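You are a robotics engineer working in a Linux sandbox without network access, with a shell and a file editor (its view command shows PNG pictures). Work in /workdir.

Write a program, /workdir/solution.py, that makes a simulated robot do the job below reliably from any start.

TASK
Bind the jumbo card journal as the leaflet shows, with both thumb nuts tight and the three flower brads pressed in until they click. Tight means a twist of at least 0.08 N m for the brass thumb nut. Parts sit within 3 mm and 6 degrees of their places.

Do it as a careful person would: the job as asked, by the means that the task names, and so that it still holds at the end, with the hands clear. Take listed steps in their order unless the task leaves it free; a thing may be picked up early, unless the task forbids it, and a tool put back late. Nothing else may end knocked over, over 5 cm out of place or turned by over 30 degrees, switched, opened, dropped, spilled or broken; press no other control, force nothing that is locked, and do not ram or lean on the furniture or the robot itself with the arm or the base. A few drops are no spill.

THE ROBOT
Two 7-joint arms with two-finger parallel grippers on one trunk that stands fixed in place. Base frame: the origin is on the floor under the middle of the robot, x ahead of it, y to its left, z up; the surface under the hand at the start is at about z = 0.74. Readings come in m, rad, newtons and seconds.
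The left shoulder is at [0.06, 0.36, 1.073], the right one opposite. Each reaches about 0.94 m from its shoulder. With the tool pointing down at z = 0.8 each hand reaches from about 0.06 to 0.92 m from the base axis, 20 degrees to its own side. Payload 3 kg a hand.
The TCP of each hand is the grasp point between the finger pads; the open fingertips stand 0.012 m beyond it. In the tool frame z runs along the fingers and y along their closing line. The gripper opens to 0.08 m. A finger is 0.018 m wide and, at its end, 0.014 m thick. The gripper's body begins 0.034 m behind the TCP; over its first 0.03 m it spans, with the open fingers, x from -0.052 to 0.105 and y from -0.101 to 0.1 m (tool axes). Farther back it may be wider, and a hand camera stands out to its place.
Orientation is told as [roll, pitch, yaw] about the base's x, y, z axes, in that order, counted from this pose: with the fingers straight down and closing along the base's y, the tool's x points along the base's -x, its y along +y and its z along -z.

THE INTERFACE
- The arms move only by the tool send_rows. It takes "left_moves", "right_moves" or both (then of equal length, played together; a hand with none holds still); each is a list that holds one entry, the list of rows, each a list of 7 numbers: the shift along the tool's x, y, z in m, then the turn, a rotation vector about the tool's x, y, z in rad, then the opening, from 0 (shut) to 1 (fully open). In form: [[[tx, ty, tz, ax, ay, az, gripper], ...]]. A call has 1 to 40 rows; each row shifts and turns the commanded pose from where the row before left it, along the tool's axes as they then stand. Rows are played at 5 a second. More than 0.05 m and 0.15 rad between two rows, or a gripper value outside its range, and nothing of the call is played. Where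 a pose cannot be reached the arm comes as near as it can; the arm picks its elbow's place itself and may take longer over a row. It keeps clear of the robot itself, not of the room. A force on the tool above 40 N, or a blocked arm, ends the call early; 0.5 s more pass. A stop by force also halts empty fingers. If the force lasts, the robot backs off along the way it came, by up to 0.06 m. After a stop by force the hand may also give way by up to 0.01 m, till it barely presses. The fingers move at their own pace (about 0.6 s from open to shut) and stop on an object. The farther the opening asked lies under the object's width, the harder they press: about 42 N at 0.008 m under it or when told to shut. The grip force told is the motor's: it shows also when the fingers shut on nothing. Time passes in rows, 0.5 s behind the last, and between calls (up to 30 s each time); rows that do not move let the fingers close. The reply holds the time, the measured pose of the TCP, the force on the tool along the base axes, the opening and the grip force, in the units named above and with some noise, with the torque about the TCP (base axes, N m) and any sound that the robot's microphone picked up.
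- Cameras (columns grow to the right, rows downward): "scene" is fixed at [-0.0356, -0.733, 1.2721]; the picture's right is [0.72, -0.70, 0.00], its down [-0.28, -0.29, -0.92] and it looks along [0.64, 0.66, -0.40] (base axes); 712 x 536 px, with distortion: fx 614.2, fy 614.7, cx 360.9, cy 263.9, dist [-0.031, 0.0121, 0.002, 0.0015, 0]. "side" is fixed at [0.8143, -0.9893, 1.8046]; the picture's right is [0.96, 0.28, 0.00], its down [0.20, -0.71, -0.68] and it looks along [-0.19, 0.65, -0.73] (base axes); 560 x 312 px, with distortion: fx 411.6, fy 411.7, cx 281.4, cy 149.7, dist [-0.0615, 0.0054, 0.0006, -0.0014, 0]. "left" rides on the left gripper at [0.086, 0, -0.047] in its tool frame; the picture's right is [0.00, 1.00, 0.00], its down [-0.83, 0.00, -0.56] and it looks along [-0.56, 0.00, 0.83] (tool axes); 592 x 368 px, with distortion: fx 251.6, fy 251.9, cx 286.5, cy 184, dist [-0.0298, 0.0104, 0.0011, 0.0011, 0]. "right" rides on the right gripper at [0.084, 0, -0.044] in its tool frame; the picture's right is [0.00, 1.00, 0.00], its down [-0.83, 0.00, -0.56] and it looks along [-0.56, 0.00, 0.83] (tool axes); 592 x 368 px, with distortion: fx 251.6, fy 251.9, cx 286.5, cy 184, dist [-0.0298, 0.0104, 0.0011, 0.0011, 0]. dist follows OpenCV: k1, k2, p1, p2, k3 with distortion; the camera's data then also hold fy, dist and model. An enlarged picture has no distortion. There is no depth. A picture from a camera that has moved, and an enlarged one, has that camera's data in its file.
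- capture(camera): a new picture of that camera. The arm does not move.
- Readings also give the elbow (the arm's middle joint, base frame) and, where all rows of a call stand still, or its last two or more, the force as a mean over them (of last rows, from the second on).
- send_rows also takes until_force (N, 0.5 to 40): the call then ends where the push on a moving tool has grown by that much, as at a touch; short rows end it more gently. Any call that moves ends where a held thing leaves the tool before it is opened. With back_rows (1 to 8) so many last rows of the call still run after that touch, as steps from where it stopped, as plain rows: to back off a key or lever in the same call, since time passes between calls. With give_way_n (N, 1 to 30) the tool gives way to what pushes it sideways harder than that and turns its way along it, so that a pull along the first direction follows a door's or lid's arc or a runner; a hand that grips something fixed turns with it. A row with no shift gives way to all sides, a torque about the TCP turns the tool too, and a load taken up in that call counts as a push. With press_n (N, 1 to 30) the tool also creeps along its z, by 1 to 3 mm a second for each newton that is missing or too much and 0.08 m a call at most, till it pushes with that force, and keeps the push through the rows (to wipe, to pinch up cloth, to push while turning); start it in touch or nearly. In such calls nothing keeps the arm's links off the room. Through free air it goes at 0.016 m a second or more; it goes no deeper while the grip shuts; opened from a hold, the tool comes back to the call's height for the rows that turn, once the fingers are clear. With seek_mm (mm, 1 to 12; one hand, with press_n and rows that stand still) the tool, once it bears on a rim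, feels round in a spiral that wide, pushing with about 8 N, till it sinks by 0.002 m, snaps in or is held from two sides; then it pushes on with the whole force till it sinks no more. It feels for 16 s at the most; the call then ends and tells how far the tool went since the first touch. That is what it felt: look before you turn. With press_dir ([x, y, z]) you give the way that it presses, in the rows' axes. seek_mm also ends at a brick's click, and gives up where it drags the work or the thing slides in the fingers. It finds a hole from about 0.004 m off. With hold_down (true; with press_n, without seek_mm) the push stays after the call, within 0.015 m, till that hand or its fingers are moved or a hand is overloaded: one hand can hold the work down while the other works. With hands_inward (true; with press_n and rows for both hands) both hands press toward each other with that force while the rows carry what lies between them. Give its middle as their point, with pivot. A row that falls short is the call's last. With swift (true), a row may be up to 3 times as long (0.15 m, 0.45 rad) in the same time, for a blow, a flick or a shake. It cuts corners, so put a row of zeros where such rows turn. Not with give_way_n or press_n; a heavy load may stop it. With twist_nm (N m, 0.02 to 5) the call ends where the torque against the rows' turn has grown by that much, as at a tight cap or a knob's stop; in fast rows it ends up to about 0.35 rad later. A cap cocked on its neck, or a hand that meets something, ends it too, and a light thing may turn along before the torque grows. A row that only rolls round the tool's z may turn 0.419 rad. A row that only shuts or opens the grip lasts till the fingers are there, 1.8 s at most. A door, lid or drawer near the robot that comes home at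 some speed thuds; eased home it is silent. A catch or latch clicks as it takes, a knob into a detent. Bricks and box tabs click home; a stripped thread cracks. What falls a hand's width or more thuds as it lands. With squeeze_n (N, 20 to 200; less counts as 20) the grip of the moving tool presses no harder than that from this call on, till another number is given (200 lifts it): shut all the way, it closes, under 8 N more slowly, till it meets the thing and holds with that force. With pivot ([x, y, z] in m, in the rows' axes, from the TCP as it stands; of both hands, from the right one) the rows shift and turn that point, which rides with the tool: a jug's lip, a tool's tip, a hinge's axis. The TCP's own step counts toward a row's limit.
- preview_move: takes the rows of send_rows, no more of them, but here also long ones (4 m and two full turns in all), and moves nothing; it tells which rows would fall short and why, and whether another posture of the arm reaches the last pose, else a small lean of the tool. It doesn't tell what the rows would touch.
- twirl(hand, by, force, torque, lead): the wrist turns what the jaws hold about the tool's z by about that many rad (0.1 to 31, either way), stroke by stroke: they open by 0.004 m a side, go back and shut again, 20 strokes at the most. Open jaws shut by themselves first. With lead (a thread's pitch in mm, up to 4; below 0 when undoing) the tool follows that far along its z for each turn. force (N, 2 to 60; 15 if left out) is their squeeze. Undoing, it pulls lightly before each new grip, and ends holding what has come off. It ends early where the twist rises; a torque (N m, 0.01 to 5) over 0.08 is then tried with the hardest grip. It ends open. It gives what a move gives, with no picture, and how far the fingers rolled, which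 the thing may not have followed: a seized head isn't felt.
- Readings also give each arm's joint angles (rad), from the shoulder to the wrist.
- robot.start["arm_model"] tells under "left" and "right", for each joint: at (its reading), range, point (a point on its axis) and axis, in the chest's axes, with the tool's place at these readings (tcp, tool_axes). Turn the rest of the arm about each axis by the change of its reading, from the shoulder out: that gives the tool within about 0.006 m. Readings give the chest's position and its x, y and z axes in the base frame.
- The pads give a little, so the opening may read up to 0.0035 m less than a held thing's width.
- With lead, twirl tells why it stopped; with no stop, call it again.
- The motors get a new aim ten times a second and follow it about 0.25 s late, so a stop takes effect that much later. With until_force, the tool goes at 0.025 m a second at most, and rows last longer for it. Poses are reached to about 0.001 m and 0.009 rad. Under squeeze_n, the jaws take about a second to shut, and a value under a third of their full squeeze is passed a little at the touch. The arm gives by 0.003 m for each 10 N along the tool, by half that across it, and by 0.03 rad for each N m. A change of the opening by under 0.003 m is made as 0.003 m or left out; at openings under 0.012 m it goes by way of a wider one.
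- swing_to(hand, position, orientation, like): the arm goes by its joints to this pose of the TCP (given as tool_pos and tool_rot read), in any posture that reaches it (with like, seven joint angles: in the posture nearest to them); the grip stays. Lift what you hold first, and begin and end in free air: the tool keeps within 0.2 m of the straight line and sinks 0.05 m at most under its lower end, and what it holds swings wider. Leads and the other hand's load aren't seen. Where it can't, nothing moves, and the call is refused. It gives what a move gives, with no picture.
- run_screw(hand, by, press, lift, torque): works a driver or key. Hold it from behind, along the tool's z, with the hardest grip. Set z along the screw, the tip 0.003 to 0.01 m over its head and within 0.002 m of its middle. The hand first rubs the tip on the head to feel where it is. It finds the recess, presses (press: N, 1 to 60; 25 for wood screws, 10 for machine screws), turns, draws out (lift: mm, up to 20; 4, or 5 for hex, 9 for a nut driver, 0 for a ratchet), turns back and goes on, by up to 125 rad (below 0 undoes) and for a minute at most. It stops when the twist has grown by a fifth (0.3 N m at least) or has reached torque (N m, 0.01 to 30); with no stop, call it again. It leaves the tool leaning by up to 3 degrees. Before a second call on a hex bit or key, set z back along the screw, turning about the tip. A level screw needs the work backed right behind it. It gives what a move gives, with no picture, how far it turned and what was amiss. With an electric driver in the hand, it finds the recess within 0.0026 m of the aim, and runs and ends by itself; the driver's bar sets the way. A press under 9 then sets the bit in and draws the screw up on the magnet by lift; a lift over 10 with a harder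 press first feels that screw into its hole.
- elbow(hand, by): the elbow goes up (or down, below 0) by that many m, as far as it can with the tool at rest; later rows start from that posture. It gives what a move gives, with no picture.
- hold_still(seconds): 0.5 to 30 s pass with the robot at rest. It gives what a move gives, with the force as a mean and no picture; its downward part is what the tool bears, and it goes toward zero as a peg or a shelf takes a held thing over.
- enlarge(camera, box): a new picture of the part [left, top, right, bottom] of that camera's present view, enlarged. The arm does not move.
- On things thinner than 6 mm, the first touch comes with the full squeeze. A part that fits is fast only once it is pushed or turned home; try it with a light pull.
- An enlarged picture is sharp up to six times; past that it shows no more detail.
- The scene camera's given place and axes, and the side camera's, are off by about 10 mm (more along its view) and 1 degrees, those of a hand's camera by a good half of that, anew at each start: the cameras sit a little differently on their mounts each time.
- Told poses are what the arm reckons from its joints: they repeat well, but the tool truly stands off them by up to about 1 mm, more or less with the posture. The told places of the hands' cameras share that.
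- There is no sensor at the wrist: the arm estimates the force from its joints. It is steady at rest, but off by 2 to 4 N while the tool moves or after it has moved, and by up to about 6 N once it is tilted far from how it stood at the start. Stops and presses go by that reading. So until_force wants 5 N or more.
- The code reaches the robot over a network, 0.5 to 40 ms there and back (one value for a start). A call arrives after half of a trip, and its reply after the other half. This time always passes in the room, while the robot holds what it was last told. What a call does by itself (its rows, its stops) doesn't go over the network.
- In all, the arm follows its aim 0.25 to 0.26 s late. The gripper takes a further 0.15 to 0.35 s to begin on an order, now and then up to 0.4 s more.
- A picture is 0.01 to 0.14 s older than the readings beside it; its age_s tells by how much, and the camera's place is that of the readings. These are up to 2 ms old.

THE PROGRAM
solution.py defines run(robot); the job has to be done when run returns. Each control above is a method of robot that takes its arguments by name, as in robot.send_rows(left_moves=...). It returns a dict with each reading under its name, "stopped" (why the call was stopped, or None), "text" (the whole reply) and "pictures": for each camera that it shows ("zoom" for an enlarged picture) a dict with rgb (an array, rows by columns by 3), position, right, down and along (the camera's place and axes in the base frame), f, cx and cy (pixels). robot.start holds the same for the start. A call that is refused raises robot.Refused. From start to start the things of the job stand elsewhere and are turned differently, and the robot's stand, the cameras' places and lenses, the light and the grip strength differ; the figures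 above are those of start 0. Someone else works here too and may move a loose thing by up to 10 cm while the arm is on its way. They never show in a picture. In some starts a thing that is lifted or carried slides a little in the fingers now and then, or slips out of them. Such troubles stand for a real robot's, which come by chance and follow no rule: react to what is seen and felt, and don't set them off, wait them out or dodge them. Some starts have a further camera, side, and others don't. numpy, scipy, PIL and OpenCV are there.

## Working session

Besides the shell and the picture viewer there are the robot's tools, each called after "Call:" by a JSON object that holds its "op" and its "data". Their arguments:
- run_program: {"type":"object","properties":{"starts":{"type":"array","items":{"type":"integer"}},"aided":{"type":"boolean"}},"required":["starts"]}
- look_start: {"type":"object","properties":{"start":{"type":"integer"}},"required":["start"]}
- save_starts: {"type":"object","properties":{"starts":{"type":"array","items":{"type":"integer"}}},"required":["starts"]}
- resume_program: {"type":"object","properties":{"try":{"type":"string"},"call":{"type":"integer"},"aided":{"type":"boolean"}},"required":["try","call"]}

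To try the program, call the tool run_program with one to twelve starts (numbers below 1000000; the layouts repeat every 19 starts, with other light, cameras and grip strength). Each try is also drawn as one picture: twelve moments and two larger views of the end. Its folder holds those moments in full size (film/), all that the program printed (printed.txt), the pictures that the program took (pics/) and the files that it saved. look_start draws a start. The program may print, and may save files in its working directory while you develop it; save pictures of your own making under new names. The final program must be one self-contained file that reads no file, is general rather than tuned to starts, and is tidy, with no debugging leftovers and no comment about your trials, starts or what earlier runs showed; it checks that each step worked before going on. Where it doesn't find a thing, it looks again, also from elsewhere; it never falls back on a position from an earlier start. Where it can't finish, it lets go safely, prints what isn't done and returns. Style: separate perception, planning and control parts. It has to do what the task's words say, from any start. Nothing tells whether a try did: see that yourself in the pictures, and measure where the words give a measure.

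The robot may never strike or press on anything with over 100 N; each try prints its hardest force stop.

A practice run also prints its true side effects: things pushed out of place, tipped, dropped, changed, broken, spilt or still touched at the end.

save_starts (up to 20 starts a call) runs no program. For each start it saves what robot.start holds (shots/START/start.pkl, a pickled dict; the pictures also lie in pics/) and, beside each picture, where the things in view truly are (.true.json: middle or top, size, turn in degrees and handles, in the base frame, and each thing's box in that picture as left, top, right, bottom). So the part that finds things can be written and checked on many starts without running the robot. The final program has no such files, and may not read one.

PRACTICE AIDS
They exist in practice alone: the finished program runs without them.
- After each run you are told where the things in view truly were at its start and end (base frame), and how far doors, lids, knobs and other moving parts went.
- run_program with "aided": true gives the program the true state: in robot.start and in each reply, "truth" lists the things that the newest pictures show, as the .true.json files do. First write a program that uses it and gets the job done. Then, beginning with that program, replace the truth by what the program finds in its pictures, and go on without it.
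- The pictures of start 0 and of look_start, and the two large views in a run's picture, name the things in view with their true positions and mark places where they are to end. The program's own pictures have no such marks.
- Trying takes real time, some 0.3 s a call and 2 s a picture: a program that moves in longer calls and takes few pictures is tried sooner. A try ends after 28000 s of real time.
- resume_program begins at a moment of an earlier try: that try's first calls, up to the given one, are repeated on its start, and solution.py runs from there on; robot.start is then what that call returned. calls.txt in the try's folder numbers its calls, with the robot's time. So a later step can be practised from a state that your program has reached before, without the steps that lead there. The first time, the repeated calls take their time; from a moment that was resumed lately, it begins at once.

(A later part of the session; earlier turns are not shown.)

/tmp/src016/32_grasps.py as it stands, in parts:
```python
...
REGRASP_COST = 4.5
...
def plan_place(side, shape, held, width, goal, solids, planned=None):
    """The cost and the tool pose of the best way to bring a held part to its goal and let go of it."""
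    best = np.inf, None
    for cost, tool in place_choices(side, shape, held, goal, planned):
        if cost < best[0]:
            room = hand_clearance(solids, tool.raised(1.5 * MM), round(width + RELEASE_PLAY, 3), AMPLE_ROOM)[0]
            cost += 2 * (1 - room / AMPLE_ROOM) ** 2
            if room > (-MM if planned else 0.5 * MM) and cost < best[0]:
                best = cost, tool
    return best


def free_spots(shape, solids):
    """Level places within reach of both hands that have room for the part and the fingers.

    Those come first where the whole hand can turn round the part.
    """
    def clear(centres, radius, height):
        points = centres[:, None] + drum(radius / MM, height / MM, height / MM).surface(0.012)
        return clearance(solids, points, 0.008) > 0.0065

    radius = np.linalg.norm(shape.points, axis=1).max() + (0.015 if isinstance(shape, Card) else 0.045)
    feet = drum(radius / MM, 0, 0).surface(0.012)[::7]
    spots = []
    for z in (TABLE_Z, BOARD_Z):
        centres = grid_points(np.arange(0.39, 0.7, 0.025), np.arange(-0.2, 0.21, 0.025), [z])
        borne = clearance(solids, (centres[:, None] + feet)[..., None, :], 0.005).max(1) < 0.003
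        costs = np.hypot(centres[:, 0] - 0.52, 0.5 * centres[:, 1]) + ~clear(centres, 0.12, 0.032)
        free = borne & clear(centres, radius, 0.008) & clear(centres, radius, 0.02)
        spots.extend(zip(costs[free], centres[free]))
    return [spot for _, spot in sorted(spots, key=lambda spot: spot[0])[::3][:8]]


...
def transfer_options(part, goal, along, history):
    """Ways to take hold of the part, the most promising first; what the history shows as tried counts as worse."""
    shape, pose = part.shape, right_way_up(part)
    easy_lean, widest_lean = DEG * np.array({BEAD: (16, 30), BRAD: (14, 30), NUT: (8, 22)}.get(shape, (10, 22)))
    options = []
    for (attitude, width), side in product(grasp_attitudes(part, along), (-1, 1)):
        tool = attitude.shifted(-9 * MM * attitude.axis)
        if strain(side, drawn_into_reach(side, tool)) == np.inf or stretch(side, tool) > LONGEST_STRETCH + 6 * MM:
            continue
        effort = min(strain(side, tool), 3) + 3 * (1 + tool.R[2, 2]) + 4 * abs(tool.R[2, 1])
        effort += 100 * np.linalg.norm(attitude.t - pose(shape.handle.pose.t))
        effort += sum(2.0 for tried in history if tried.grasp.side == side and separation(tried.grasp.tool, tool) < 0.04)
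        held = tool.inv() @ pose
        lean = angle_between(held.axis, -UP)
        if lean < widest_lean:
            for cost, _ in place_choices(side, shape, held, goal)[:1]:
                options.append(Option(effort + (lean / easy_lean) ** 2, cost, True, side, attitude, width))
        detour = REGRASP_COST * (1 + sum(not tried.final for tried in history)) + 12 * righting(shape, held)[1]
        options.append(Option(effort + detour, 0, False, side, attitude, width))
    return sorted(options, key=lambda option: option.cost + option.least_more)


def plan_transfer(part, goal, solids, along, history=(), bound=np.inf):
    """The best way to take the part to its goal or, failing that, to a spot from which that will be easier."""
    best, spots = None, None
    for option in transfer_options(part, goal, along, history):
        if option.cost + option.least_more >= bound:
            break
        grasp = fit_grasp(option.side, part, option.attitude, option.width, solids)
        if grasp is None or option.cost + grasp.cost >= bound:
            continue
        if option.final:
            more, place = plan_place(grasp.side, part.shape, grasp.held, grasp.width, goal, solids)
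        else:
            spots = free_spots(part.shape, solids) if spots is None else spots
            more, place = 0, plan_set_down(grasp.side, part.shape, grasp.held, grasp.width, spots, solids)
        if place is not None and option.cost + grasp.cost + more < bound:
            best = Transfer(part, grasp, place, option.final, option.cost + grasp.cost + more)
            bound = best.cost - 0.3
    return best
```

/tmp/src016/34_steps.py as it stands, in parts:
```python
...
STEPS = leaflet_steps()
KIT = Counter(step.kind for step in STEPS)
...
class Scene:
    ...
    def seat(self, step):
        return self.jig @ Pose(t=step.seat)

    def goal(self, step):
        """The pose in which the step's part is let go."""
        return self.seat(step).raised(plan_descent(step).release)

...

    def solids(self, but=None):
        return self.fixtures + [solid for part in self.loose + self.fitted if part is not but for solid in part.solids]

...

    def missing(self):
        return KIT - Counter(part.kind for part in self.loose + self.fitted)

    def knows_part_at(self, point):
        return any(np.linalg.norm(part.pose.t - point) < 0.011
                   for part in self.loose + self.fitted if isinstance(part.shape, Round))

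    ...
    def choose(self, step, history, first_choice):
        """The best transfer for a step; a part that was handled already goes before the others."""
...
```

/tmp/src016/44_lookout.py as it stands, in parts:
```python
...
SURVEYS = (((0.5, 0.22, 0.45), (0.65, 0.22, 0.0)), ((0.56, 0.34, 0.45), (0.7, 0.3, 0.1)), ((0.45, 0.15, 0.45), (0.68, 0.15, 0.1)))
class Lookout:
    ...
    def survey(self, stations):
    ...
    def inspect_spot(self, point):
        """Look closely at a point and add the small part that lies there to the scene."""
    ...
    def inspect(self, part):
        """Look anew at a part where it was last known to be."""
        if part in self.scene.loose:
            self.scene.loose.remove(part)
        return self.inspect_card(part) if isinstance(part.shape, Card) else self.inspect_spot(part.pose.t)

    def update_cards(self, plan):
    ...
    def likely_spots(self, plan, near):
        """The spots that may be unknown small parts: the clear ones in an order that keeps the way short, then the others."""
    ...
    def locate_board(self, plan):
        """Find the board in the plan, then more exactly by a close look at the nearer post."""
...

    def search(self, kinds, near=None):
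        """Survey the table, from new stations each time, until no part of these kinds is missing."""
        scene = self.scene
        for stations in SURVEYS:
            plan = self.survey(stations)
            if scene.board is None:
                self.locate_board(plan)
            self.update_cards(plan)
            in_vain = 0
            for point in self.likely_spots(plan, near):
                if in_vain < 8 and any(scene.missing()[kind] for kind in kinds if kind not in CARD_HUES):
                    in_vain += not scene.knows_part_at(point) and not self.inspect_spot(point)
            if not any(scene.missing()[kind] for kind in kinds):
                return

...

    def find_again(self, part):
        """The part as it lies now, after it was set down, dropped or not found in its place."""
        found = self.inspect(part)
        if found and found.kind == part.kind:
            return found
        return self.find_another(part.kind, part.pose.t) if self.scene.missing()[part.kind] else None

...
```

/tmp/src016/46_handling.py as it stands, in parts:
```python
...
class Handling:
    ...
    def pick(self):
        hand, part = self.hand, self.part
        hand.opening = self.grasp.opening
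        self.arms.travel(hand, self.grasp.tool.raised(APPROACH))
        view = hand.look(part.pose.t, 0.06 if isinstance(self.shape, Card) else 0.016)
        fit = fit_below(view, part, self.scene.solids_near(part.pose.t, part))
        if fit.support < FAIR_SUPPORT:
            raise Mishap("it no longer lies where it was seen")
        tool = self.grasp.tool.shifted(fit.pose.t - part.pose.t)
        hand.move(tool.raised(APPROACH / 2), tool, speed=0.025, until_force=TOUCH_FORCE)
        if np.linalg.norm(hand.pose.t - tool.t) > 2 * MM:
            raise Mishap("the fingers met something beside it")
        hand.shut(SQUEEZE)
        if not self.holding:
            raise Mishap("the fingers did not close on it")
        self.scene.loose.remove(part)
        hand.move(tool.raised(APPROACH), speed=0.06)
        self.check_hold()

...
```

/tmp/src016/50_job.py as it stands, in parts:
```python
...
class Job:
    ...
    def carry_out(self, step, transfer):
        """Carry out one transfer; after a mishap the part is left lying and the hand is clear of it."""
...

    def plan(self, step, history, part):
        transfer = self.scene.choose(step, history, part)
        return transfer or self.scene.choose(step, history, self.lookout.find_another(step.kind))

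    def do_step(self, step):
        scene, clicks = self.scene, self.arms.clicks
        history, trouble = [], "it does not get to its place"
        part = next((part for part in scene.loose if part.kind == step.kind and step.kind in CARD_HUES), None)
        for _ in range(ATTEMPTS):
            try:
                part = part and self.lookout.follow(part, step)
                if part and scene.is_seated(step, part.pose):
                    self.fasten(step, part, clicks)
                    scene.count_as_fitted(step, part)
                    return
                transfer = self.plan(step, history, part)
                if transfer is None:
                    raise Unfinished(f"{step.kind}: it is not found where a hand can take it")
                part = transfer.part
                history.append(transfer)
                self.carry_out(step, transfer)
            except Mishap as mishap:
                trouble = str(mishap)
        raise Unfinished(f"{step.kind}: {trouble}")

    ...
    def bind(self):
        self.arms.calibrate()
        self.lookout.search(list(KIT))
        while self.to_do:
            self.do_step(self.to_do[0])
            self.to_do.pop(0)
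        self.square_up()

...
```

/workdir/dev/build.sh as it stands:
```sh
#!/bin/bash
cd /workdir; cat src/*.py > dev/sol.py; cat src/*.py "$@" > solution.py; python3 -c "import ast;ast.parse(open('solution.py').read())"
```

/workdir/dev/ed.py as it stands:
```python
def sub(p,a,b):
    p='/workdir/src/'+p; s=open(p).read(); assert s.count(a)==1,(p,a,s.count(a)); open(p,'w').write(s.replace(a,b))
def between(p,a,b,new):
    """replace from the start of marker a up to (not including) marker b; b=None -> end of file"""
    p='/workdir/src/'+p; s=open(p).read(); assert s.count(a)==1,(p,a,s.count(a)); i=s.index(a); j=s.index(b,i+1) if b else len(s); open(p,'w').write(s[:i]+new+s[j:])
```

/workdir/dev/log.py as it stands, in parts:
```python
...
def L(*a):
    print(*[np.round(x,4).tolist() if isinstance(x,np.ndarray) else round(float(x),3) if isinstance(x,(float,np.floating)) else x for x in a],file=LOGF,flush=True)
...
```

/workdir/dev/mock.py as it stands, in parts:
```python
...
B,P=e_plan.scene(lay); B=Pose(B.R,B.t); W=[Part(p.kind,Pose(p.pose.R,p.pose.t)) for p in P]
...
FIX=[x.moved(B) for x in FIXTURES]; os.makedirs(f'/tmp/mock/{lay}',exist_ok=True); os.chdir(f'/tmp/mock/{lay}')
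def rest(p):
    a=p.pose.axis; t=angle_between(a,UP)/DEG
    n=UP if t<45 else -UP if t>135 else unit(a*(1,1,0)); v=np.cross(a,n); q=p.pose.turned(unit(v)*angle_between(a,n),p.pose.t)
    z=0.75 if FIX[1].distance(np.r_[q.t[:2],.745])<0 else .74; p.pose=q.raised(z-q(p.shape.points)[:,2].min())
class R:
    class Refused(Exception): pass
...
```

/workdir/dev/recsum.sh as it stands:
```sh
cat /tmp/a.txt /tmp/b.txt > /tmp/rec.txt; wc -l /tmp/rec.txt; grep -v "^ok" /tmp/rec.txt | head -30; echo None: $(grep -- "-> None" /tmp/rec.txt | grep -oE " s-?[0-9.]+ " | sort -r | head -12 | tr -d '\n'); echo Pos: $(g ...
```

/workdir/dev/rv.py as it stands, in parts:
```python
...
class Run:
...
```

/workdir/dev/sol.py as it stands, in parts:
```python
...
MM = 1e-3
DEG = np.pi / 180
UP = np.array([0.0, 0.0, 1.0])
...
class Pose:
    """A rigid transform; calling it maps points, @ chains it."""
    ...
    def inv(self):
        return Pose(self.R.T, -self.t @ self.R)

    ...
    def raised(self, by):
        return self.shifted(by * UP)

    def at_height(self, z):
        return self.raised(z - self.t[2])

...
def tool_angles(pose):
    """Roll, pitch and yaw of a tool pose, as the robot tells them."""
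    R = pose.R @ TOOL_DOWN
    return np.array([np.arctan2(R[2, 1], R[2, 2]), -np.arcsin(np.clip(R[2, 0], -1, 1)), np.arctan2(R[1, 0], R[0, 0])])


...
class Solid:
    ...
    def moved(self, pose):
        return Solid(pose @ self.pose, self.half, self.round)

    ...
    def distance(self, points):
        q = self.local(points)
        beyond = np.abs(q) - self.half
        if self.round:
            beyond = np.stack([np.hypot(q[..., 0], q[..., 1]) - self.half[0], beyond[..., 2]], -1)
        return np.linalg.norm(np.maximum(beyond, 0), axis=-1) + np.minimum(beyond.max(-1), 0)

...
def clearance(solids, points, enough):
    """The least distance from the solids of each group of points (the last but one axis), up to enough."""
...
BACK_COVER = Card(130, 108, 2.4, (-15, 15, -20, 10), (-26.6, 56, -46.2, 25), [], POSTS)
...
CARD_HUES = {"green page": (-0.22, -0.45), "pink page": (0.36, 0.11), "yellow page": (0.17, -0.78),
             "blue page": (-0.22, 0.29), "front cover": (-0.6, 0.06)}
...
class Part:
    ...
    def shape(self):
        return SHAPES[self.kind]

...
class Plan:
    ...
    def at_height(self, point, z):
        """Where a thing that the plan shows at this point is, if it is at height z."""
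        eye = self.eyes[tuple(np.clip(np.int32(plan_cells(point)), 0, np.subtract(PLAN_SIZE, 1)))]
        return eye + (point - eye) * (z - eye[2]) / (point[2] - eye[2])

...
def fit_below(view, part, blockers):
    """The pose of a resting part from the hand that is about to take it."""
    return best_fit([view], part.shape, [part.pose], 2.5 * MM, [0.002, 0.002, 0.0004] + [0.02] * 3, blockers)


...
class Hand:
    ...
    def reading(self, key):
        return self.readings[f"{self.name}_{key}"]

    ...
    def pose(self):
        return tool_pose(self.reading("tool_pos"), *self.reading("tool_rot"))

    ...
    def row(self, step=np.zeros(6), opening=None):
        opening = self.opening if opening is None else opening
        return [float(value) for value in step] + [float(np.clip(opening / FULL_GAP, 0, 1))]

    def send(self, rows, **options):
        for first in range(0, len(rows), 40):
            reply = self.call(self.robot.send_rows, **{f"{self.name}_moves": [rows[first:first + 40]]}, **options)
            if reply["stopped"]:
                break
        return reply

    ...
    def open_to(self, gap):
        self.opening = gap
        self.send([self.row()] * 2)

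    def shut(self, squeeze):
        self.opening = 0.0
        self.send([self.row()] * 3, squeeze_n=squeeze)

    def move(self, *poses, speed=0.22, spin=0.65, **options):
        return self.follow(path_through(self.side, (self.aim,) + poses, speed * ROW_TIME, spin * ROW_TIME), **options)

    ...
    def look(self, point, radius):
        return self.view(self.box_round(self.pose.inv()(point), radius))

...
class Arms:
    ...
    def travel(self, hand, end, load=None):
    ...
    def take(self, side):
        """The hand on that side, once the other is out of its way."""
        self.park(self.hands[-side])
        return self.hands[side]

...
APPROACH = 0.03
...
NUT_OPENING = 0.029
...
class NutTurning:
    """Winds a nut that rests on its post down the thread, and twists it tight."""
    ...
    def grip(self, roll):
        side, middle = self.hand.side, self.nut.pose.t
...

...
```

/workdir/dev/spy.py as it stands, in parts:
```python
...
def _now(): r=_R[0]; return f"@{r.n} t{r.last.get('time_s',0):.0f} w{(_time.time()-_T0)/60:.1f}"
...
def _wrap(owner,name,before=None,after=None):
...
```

View /workdir/pics/m.png

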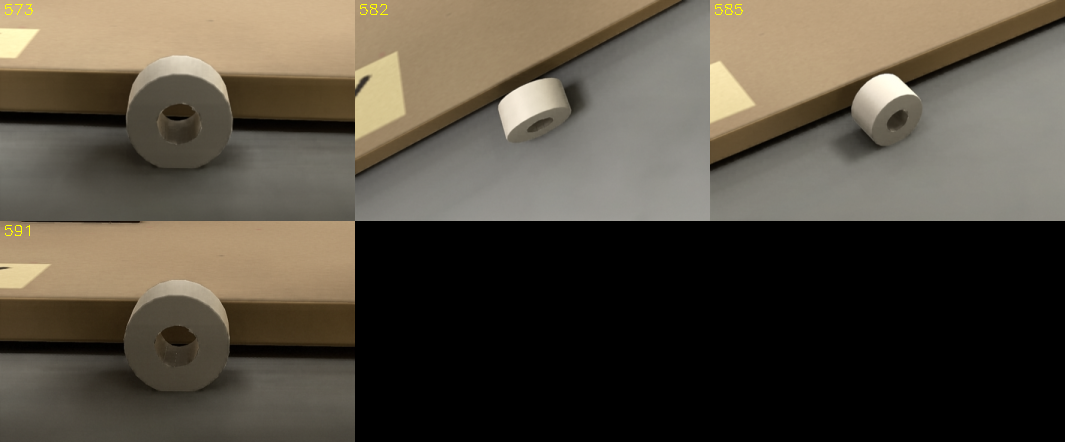

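```bash
cd /workdir && cat > /tmp/ed2.py <<'EOF'
from ed import *
between('44_lookout.py','    def search(self','    def find_again','''    def search(self, content, near=None, small_parts=True):
        """Survey the table, from new stations each time, and look at what may be small parts until content() holds."""
        scene = self.scene
        for stations in SURVEYS:
            plan = self.survey(stations)
            if scene.board is None:
                self.locate_board(plan)
            self.update_cards(plan)
            in_vain = 0
            for point in self.likely_spots(plan, near) if small_parts else ():
                if in_vain < 8 and not content():
                    in_vain += not scene.knows_part_at(point) and not self.inspect_spot(point)
            if content():
                return

    def find_another(self, kind, near=None):
        """Search for a part of that kind which the scene does not hold yet."""
        def newcomer():
            return next((part for part in self.scene.loose if part.kind == kind and part not in known), None)

        known, is_card = list(self.scene.loose), kind in CARD_HUES
        self.search(newcomer, near, not is_card)
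        found = newcomer()
        return self.inspect(found) if found and is_card else found

''')
sub('32_grasps.py','        if lean < widest_lean:','        if goal and lean < widest_lean:')
sub('32_grasps.py','"""The best way to take the part to its goal or, failing that, to a spot from which that will be easier."""','"""The best way to take the part to its goal or, failing that or with no goal, to a spot where it is easy to take."""')
between('34_steps.py','    def solids(self, but=None)','    def missing','''    def solids(self, *but):
        return self.fixtures + [solid for part in self.loose + self.fitted if part not in but for solid in part.solids]

    def solids_near(self, point, *but):
        return [solid for solid in self.solids(*but) if solid.distance(point) < 0.08]

''')
sub('34_steps.py','''                break
        return best
''','''                break
        return best

    def removal(self, part, history=()):
        """The best transfer of a part to a free spot."""
        return plan_transfer(part, None, self.solids(part), self.board.R[:, 0], history)

    def will_be_shut_in(self, part):
        """Whether a small part lies behind the jig where it is hard to take once the journal stands in front of it."""
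        ahead, aside, _ = self.jig.inv()(part.pose.t)
        if isinstance(part.shape, Card) or ahead < 0.03 or abs(aside) > 0.22:
            return False
        journal = [solid for step in STEPS for solid in Part(step.kind, self.seat(step)).solids]
        return not plan_transfer(part, None, self.solids(part) + journal, self.board.R[:, 0], bound=2 * REGRASP_COST)

    def hindrance(self, step):
        """A loose part without which a part for the step could be taken."""
        for part, other in product(self.loose, repeat=2):
            if part.kind == step.kind and other is not part and other.solids[0].distance(part.pose.t) < 0.04 \\
                    and plan_transfer(part, self.goal(step), self.solids(part, other), self.board.R[:, 0]):
                return other
        return None
''')
between('50_job.py','    def plan(self, step','    def do_step','''    def put_aside(self, part, is_in_the_way):
        """Move a part to a free spot for as long as it is in the way."""
        history = []
        while part and len(history) < 4 and is_in_the_way(part):
            transfer = self.scene.removal(part, history)
            if transfer is None:
                return
            history.append(transfer)
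            with suppress(Mishap):
                self.carry_out(None, transfer)
            part = self.lookout.find_again(part)

    def plan(self, step, history, part):
        """The next transfer for a step; if there is none, the table is searched and a hindering neighbour is moved."""
        scene = self.scene
        transfer = scene.choose(step, history, part) or scene.choose(step, history, self.lookout.find_another(step.kind))
        neighbour = None if transfer else scene.hindrance(step)
        if neighbour:
            place = neighbour.pose.t
            self.put_aside(neighbour, lambda moved: np.linalg.norm(moved.pose.t - place) < 0.02)
            transfer = scene.choose(step, history, None)
        return transfer

    def clear_behind_jig(self):
        for part in list(self.scene.loose):
            with suppress(Mishap):
                self.put_aside(part, self.scene.will_be_shut_in)

''')
sub('50_job.py','''        self.lookout.search(list(KIT))
''','''        self.lookout.search(lambda: not self.scene.missing())
        self.clear_behind_jig()
''')
sub('46_handling.py','if np.linalg.norm(hand.pose.t - tool.t) > 2 * MM:','if np.linalg.norm(hand.pose.t - tool.t) > 2.5 * MM:')
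EOF
dev/py /tmp/ed2.py && dev/build.sh dev/log.py dev/spy.py && cat > dev/e_shut.py <<'EOF'
from rv import *
import os,time
seen=set()
for d in sorted(glob.glob('/workdir/runs/01[56]_*'))[::-1]:
    l=int(d.split('start')[1])%19
    if l in seen or l%2!=int(sys.argv[1]): continue
    seen.add(l); sc=Run(os.path.basename(d)).scene(0); t0=time.time(); out=[]
    for p in sc.loose:
        if sc.will_be_shut_in(p): t=sc.removal(p); out.append((p.kind,p.pose.t[:2].round(3).tolist(),t and (float(round(t.cost,1)),(tool_angles(t.grasp.tool)/DEG).round().astype(int).tolist())))
    print(l,round(time.time()-t0),out)
EOF
(dev/py dev/e_shut.py 0 > /tmp/a.txt 2>&1 & dev/py dev/e_shut.py 1 > /tmp/b.txt 2>&1; wait); cat /tmp/a.txt /tmp/b.txt
```

```text
16 22 []
10 38 []
6 53 []
0 0 []
18 32 [('white bead', [0.81, -0.041], (5.4, [0, -21, 60])), ('brown bead', [0.84, -0.104], (8.7, [0, 42, 134]))]
14 35 [('white bead', [0.837, -0.013], (6.2, [0, -27, 45])), ('white bead', [0.817, -0.044], (5.4, [0, -21, 60]))]
12 20 [('white bead', [0.806, 0.066], (5.4, [0, -14, 0]))]
2 19 [('brown bead', [0.858, -0.034], (6.7, [0, -30, 30])), ('white bead', [0.829, -0.088], (5.4, [0, -14, 30]))]
8 32 [('white bead', [0.825, 0.057], (9.2, [0, -21, 4]))]
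4 27 [('white bead', [0.779, 0.003], (5.5, [0, -14, 30]))]
15 5 [('white bead', [0.893, 0.138], (6.9, [0, -30, -15]))]
7 34 [('white bead', [0.834, -0.044], (5.7, [0, -27, 45]))]
17 48 []
11 56 [('white bead', [0.754, -0.003], (5.4, [0, 7, -165]))]
13 34 [('white bead', [0.788, -0.012], (5.5, [0, -14, 45]))]
9 32 []
5 26 [('white bead', [0.817, 0.016], (5.6, [0, -21, -30]))]
3 20 []
1 0 []
```

```bash
cd /workdir && for s in 21 33 53; do sed -n '/STEP 15/,/STEP 17/p' runs/016_start$s/log.txt | grep -E "seat|twirl|wind" | awk '/wind/{printf "w "; next} /twirl/{printf "TWIRL#%s ", $2; next} {printf "z%s ", $6} END{print ""}'; grep -B1 twirl runs/016_start$s/calls.txt | tr '\n' ' '; echo; done; grep -ihE "twirl|torque" runs/014_*/log.txt | cut -c1-260 | head -14
```

```text
z819.2 z819.2 w w w w w z816.4 w w w z814.7 TWIRL#804 z814.5 z819.1 z819.5 w w w w w z816.4 w w w z815.0 w z814.6 TWIRL#859 z814.7 
803 892.6 s send_rows 804 909.4 s twirl -- 858 1017.2 s send_rows 859 1028.9 s twirl 
z819.5 z819.4 w w w w w z816.7 w w w w z814.6 TWIRL#900 z814.7 z819.1 z819.7 w w w w w z816.9 w w w w z814.6 TWIRL#955 z814.8 
899 972.0 s send_rows 900 984.3 s twirl -- 954 1093.0 s send_rows 955 1105.3 s twirl 
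z820.4 z820.4 w w w w w z817.6 w w w w w z815.8 w w z815.5 w TWIRL#925 z815.8 z819.7 z820.5 w w w w w z817.2 w w w w w z815.5 w w z815.5 w TWIRL#996 z815.5 
924 1061.6 s send_rows 925 1075.0 s twirl -- 995 1224.1 s send_rows 996 1235.9 s twirl 
   # 31 twirl {'hand': 'right', 'by': 12.56, 'force': 15, 'lead': 0.8, 'torque': 0.15} t 773.9 {'fingers rolled': 12.566, 'strokes': 6}
   # 34 twirl {'hand': 'right', 'by': 12.56, 'force': 15, 'lead': 0.8, 'torque': 0.15} t 826.0 {'fingers rolled': 12.566, 'strokes': 6}
   # 37 twirl {'hand': 'right', 'by': 12.56, 'force': 15, 'lead': 0.8, 'torque': 0.15} t 879.0 {'fingers rolled': 12.566, 'strokes': 6}
   # 40 twirl {'hand': 'right', 'by': 12.56, 'force': 15, 'lead': 0.8, 'torque': 0.15} t 893.2 {'stopped': 'the twist at the wrist rose to the torque asked for', 'fingers rolled': 0.035, 'strokes': 2}
stopped: the twist at the wrist rose to the torque asked for
   # 71 send_rows {'twist_nm': 0.12} t 933.9 {'stopped': 'stopped in row 23 (right hand): the torque grew by the amount asked; the commanded pose is now the measured one', 'stopped in row 23 (right hand)': 'the torque grew by the amount asked; the commanded po
   # 77 send_rows {'twist_nm': 0.12} t 942.8 {'stopped': 'stopped in row 4 (right hand): the torque grew by the amount asked; the commanded pose is now the measured one', 'stopped in row 4 (right hand)': 'the torque grew by the amount asked; the commanded pose
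   # 83 send_rows {'twist_nm': 0.12} t 952.6 {'stopped': 'stopped in row 18 (right hand): the torque grew by the amount asked; the commanded pose is now the measured one', 'stopped in row 18 (right hand)': 'the torque grew by the amount asked; the commanded po
   # 101 send_rows {'twist_nm': 0.12} t 992.6 {'stopped': 'stopped in row 12 (right hand): the torque grew by the amount asked; the commanded pose is now the measured one', 'stopped in row 12 (right hand)': 'the torque grew by the amount asked; the commanded p
   # 107 send_rows {'twist_nm': 0.12} t 1000.4 {'stopped': 'stopped in row 4 (right hand): the torque grew by the amount asked; the commanded pose is now the measured one', 'stopped in row 4 (right hand)': 'the torque grew by the amount asked; the commanded po
   # 125 send_rows {'twist_nm': 0.12} t 1037.0 {'stopped': 'stopped in row 11 (right hand): the torque grew by the amount asked; the commanded pose is now the measured one', 'stopped in row 11 (right hand)': 'the torque grew by the amount asked; the commanded 
   # 143 send_rows {'twist_nm': 0.12} t 1076.5 {'stopped': 'stopped in row 7 (right hand): the torque grew by the amount asked; the commanded pose is now the measured one', 'stopped in row 7 (right hand)': 'the torque grew by the amount asked; the commanded po
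   # 155 send_rows {'twist_nm': 0.12} t 1098.7 {'stopped': 'stopped in row 6 (right hand): the torque grew by the amount asked; the commanded pose is now the measured one', 'stopped in row 6 (right hand)': 'the torque grew by the amount asked; the commanded po
   # 320 twirl {'hand': 'right', 'by': 1.5, 'force': 15, 'lead': 0.8, 'torque': 0.15} t 1265.5 {'stopped': 'the twist at the wrist rose to the torque asked for', 'fingers rolled': 0.035, 'strokes': 2}
```

```bash
cd /workdir && grep -hoE "'heard': '[^']*'" runs/01[56]_*/log.txt | sort | uniq -c; (for a in "6 2 0.3" "5 1 0.1" "8 5 0.2"; do timeout 280 python3 dev/mock.py $a 2>&1 | tail -6|cut -c1-150; done > /tmp/m1.txt & for a in "15 4 0.2" "7 6 0.2" "4 7 0.2"; do timeout 190 python3 dev/mock.py $a 2>&1 | tail -6|cut -c1-150; done > /tmp/m2.txt; wait); cat /tmp/m1.txt /tmp/m2.txt; grep -E "found|try|MISHAP" /tmp/mock/6/log.txt | grep -v None | tail -4 | cut -c1-120
```

```text
     52 'heard': 'snap'
      3   MISHAP the hand was stopped on its w
      3   MISHAP it slipped out of the fingers
Stopped (brown bead: it is not found where a hand can take it). Not done: brown bead, front cover, nut, nut, brad, brad, brad.
6 robot s 822 cpu 96
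      2   MISHAP the hand was stopped on its w
      2   MISHAP it slipped out of the fingers
The journal is bound: both nuts are tight and the three brads have clicked.
5 robot s 1064 cpu 62
      2   MISHAP the hand was stopped on its w
      2   MISHAP it slipped out of the fingers
      1 !! moved front cover
Stopped (front cover: it is not found where a hand can take it). Not done: front cover, nut, nut, brad, brad, brad.
8 robot s 740 cpu 81
      6   MISHAP the hand was stopped on its w
      6   MISHAP it slipped out of the fingers
Stopped (white bead: it is not found where a hand can take it). Not done: white bead, blue page, brown bead, brown bead, front cover, nut, nut, brad, 
15 robot s 842 cpu 158
      5   MISHAP the hand was stopped on its w
      5   MISHAP it slipped out of the fingers
Stopped (pink page: it is not found where a hand can take it). Not done: pink page, brown bead, brown bead, yellow page, white bead, white bead, blue 
7 robot s 641 cpu 97
      4   MISHAP the hand was stopped on its w
      4   MISHAP it slipped out of the fingers
Stopped (white bead: it is not found where a hand can take it). Not done: white bead, white bead, blue page, brown bead, brown bead, front cover, nut,
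4 robot s 842 cpu 71
 try [0.67, -0.34, 0.755] 0.2 R final [0, 0, 45] [0, 0, 30] c0.6 @692 t642 w1.6
 try [0.383, -0.242, 0.745] 0.3 R final [0, 0, 60] [0, 0, 30] c0.6 @720 t676 w1.6
  MISHAP the hand was stopped on its way @736 t692 w1.6 [0.0, -0.0, 0.0] [0, 0, 0] [0, 0, 0, 0, 0, 0, 0]
  MISHAP it slipped out of the fingers @736 t692 w1.6
```

```bash
cd /workdir && python3 - <<'EOF'
s=open('dev/mock.py').read()
s=s.replace("""    z=0.75 if FIX[1].distance(np.r_[q.t[:2],.745])<0 else .74; p.pose=q.raised(z-q(p.shape.points)[:,2].min())
""","""    O=FIX+[x.moved(B.raised(.0024)) for x in BACK_COVER.solids[:2]]+[x for o in W if o is not p for x in o.solids]; q=q.at_height(.84); d=np.arange(0,.11,.0003)
    p.pose=q.raised(-d[np.argmax(clearance(O,q(p.shape.points)-d[:,None,None]*UP,.002)<.0002)]); L('  rest',p.kind,(p.pose.t-B.t).round(3))
""")
open('dev/mock.py','w').write(s)
EOF
(for a in "6 2 0.3" "8 5 0.2"; do timeout 280 python3 dev/mock.py $a 2>&1 | tail -2|cut -c1-90; done > /tmp/m1.txt & for a in "15 4 0.2" "7 6 0.2" "4 7 0.2"; do timeout 190 python3 dev/mock.py $a 2>&1 | tail -2|cut -c1-90; done > /tmp/m2.txt; wait); cat /tmp/m1.txt /tmp/m2.txt; for l in 6 8 15 7 4; do echo == $l; grep -E "found|try|rest|!!" /tmp/mock/$l/log.txt | grep -v None | tail -3 | cut -c1-120; done
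```

```text
The journal is bound: both nuts are tight and the three brads have clicked.
6 robot s 1376 cpu 118
The journal is bound: both nuts are tight and the three brads have clicked.
8 robot s 1145 cpu 68
The journal is bound: both nuts are tight and the three brads have clicked.
15 robot s 1273 cpu 49
The journal is bound: both nuts are tight and the three brads have clicked.
7 robot s 1497 cpu 86
The journal is bound: both nuts are tight and the three brads have clicked.
4 robot s 1322 cpu 75
== 6
 try [0.527, 0.04, 0.758] 90.0 R stage [-17, -29, 117] [0, 48, 111] c18.5 @1338 t1294 w1.9
  rest brad [-0.099, 0.179, 0.009]
 try [0.565, 0.1, 0.759] 0.0 L final [0, 0, -75] [0, 0, -75] c0.3 @1361 t1325 w2.0
== 8
 try [0.538, 0.064, 0.759] 0.4 R final [0, 0, 60] [0, 0, 45] c0.2 @1003 t1031 w1.1
 try [0.505, -0.046, 0.749] 0.3 R final [0, 0, 0] [0, 0, 45] c0.7 @1034 t1065 w1.1
 try [0.463, -0.008, 0.749] 0.5 L final [0, 0, -105] [0, -1, -75] c0.4 @1065 t1096 w1.1
== 15
 try [0.58, 0.015, 0.749] 0.6 L final [0, 0, -90] [0, 1, -60] c0.3 @1175 t1154 w0.8
 try [0.627, -0.14, 0.759] 0.1 L final [0, 0, -90] [0, 0, -90] c0.9 @1206 t1186 w0.8
 try [0.693, -0.299, 0.759] 0.2 R final [0, 0, 45] [0, 0, 60] c0.2 @1237 t1218 w0.8
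== 7
 try [0.579, -0.182, 0.759] 0.2 R final [0, 0, 60] [0, 0, 45] c0.2 @1478 t1392 w1.4
 try [0.611, -0.236, 0.759] 0.2 R final [0, 0, 60] [0, 0, 45] c0.6 @1509 t1424 w1.4
 try [0.648, -0.321, 0.759] 0.1 R final [0, 0, 45] [0, 0, 60] c0.3 @1540 t1454 w1.4
== 4
  rest brad [-0.062, -0.057, 0.059]
 try [0.603, -0.037, 0.809] 0.0 R final [0, 0, 75] [0, 0, 45] c0.6 @1284 t1248 w1.2
 try [0.457, -0.344, 0.749] 0.1 R final [0, 0, 45] [0, 0, 60] c0.2 @1315 t1278 w1.2
```

```bash
cd /workdir && cat > dev/torque.py <<'EOF'


# ---- development: static twist test of the nuts at the end
def _twist_test(j):
    if j.to_do: return
    for st in STEPS[15:17]:
        with suppress(Mishap):
            seat=j.scene.seat(st); nut=Part('nut',seat.raised(-4*MM)); T=NutTurning(j.arms,nut,seat); h=T.hand
            h.opening=NUT_OPENING; j.arms.travel(h,T.grip(1).raised(APPROACH))
            f=fit_below(h.look(nut.pose.t,0.02),nut,()); nut.pose=Pose(t=f.pose.t); h.move(T.grip(1),speed=0.03); h.shut(200); out=[]
            for k in range(6):
                h.send([h.row(np.array([0,0,0,0,0,0.012*(k>0)])),h.row(),h.row()]); out.append(h.reading('wrist_torque')[2])
            h.open_to(NUT_OPENING); h.send([h.row()]*2); L('TWIST',out,'open',h.reading('wrist_torque')[2],_now())
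            h.move(h.aim.raised(APPROACH),speed=0.06); h.look(nut.pose.t,0.02)
_wrap(Job,'withdraw',before=_twist_test)
EOF
dev/build.sh dev/log.py dev/spy.py dev/torque.py
```

```text
(no output)
```

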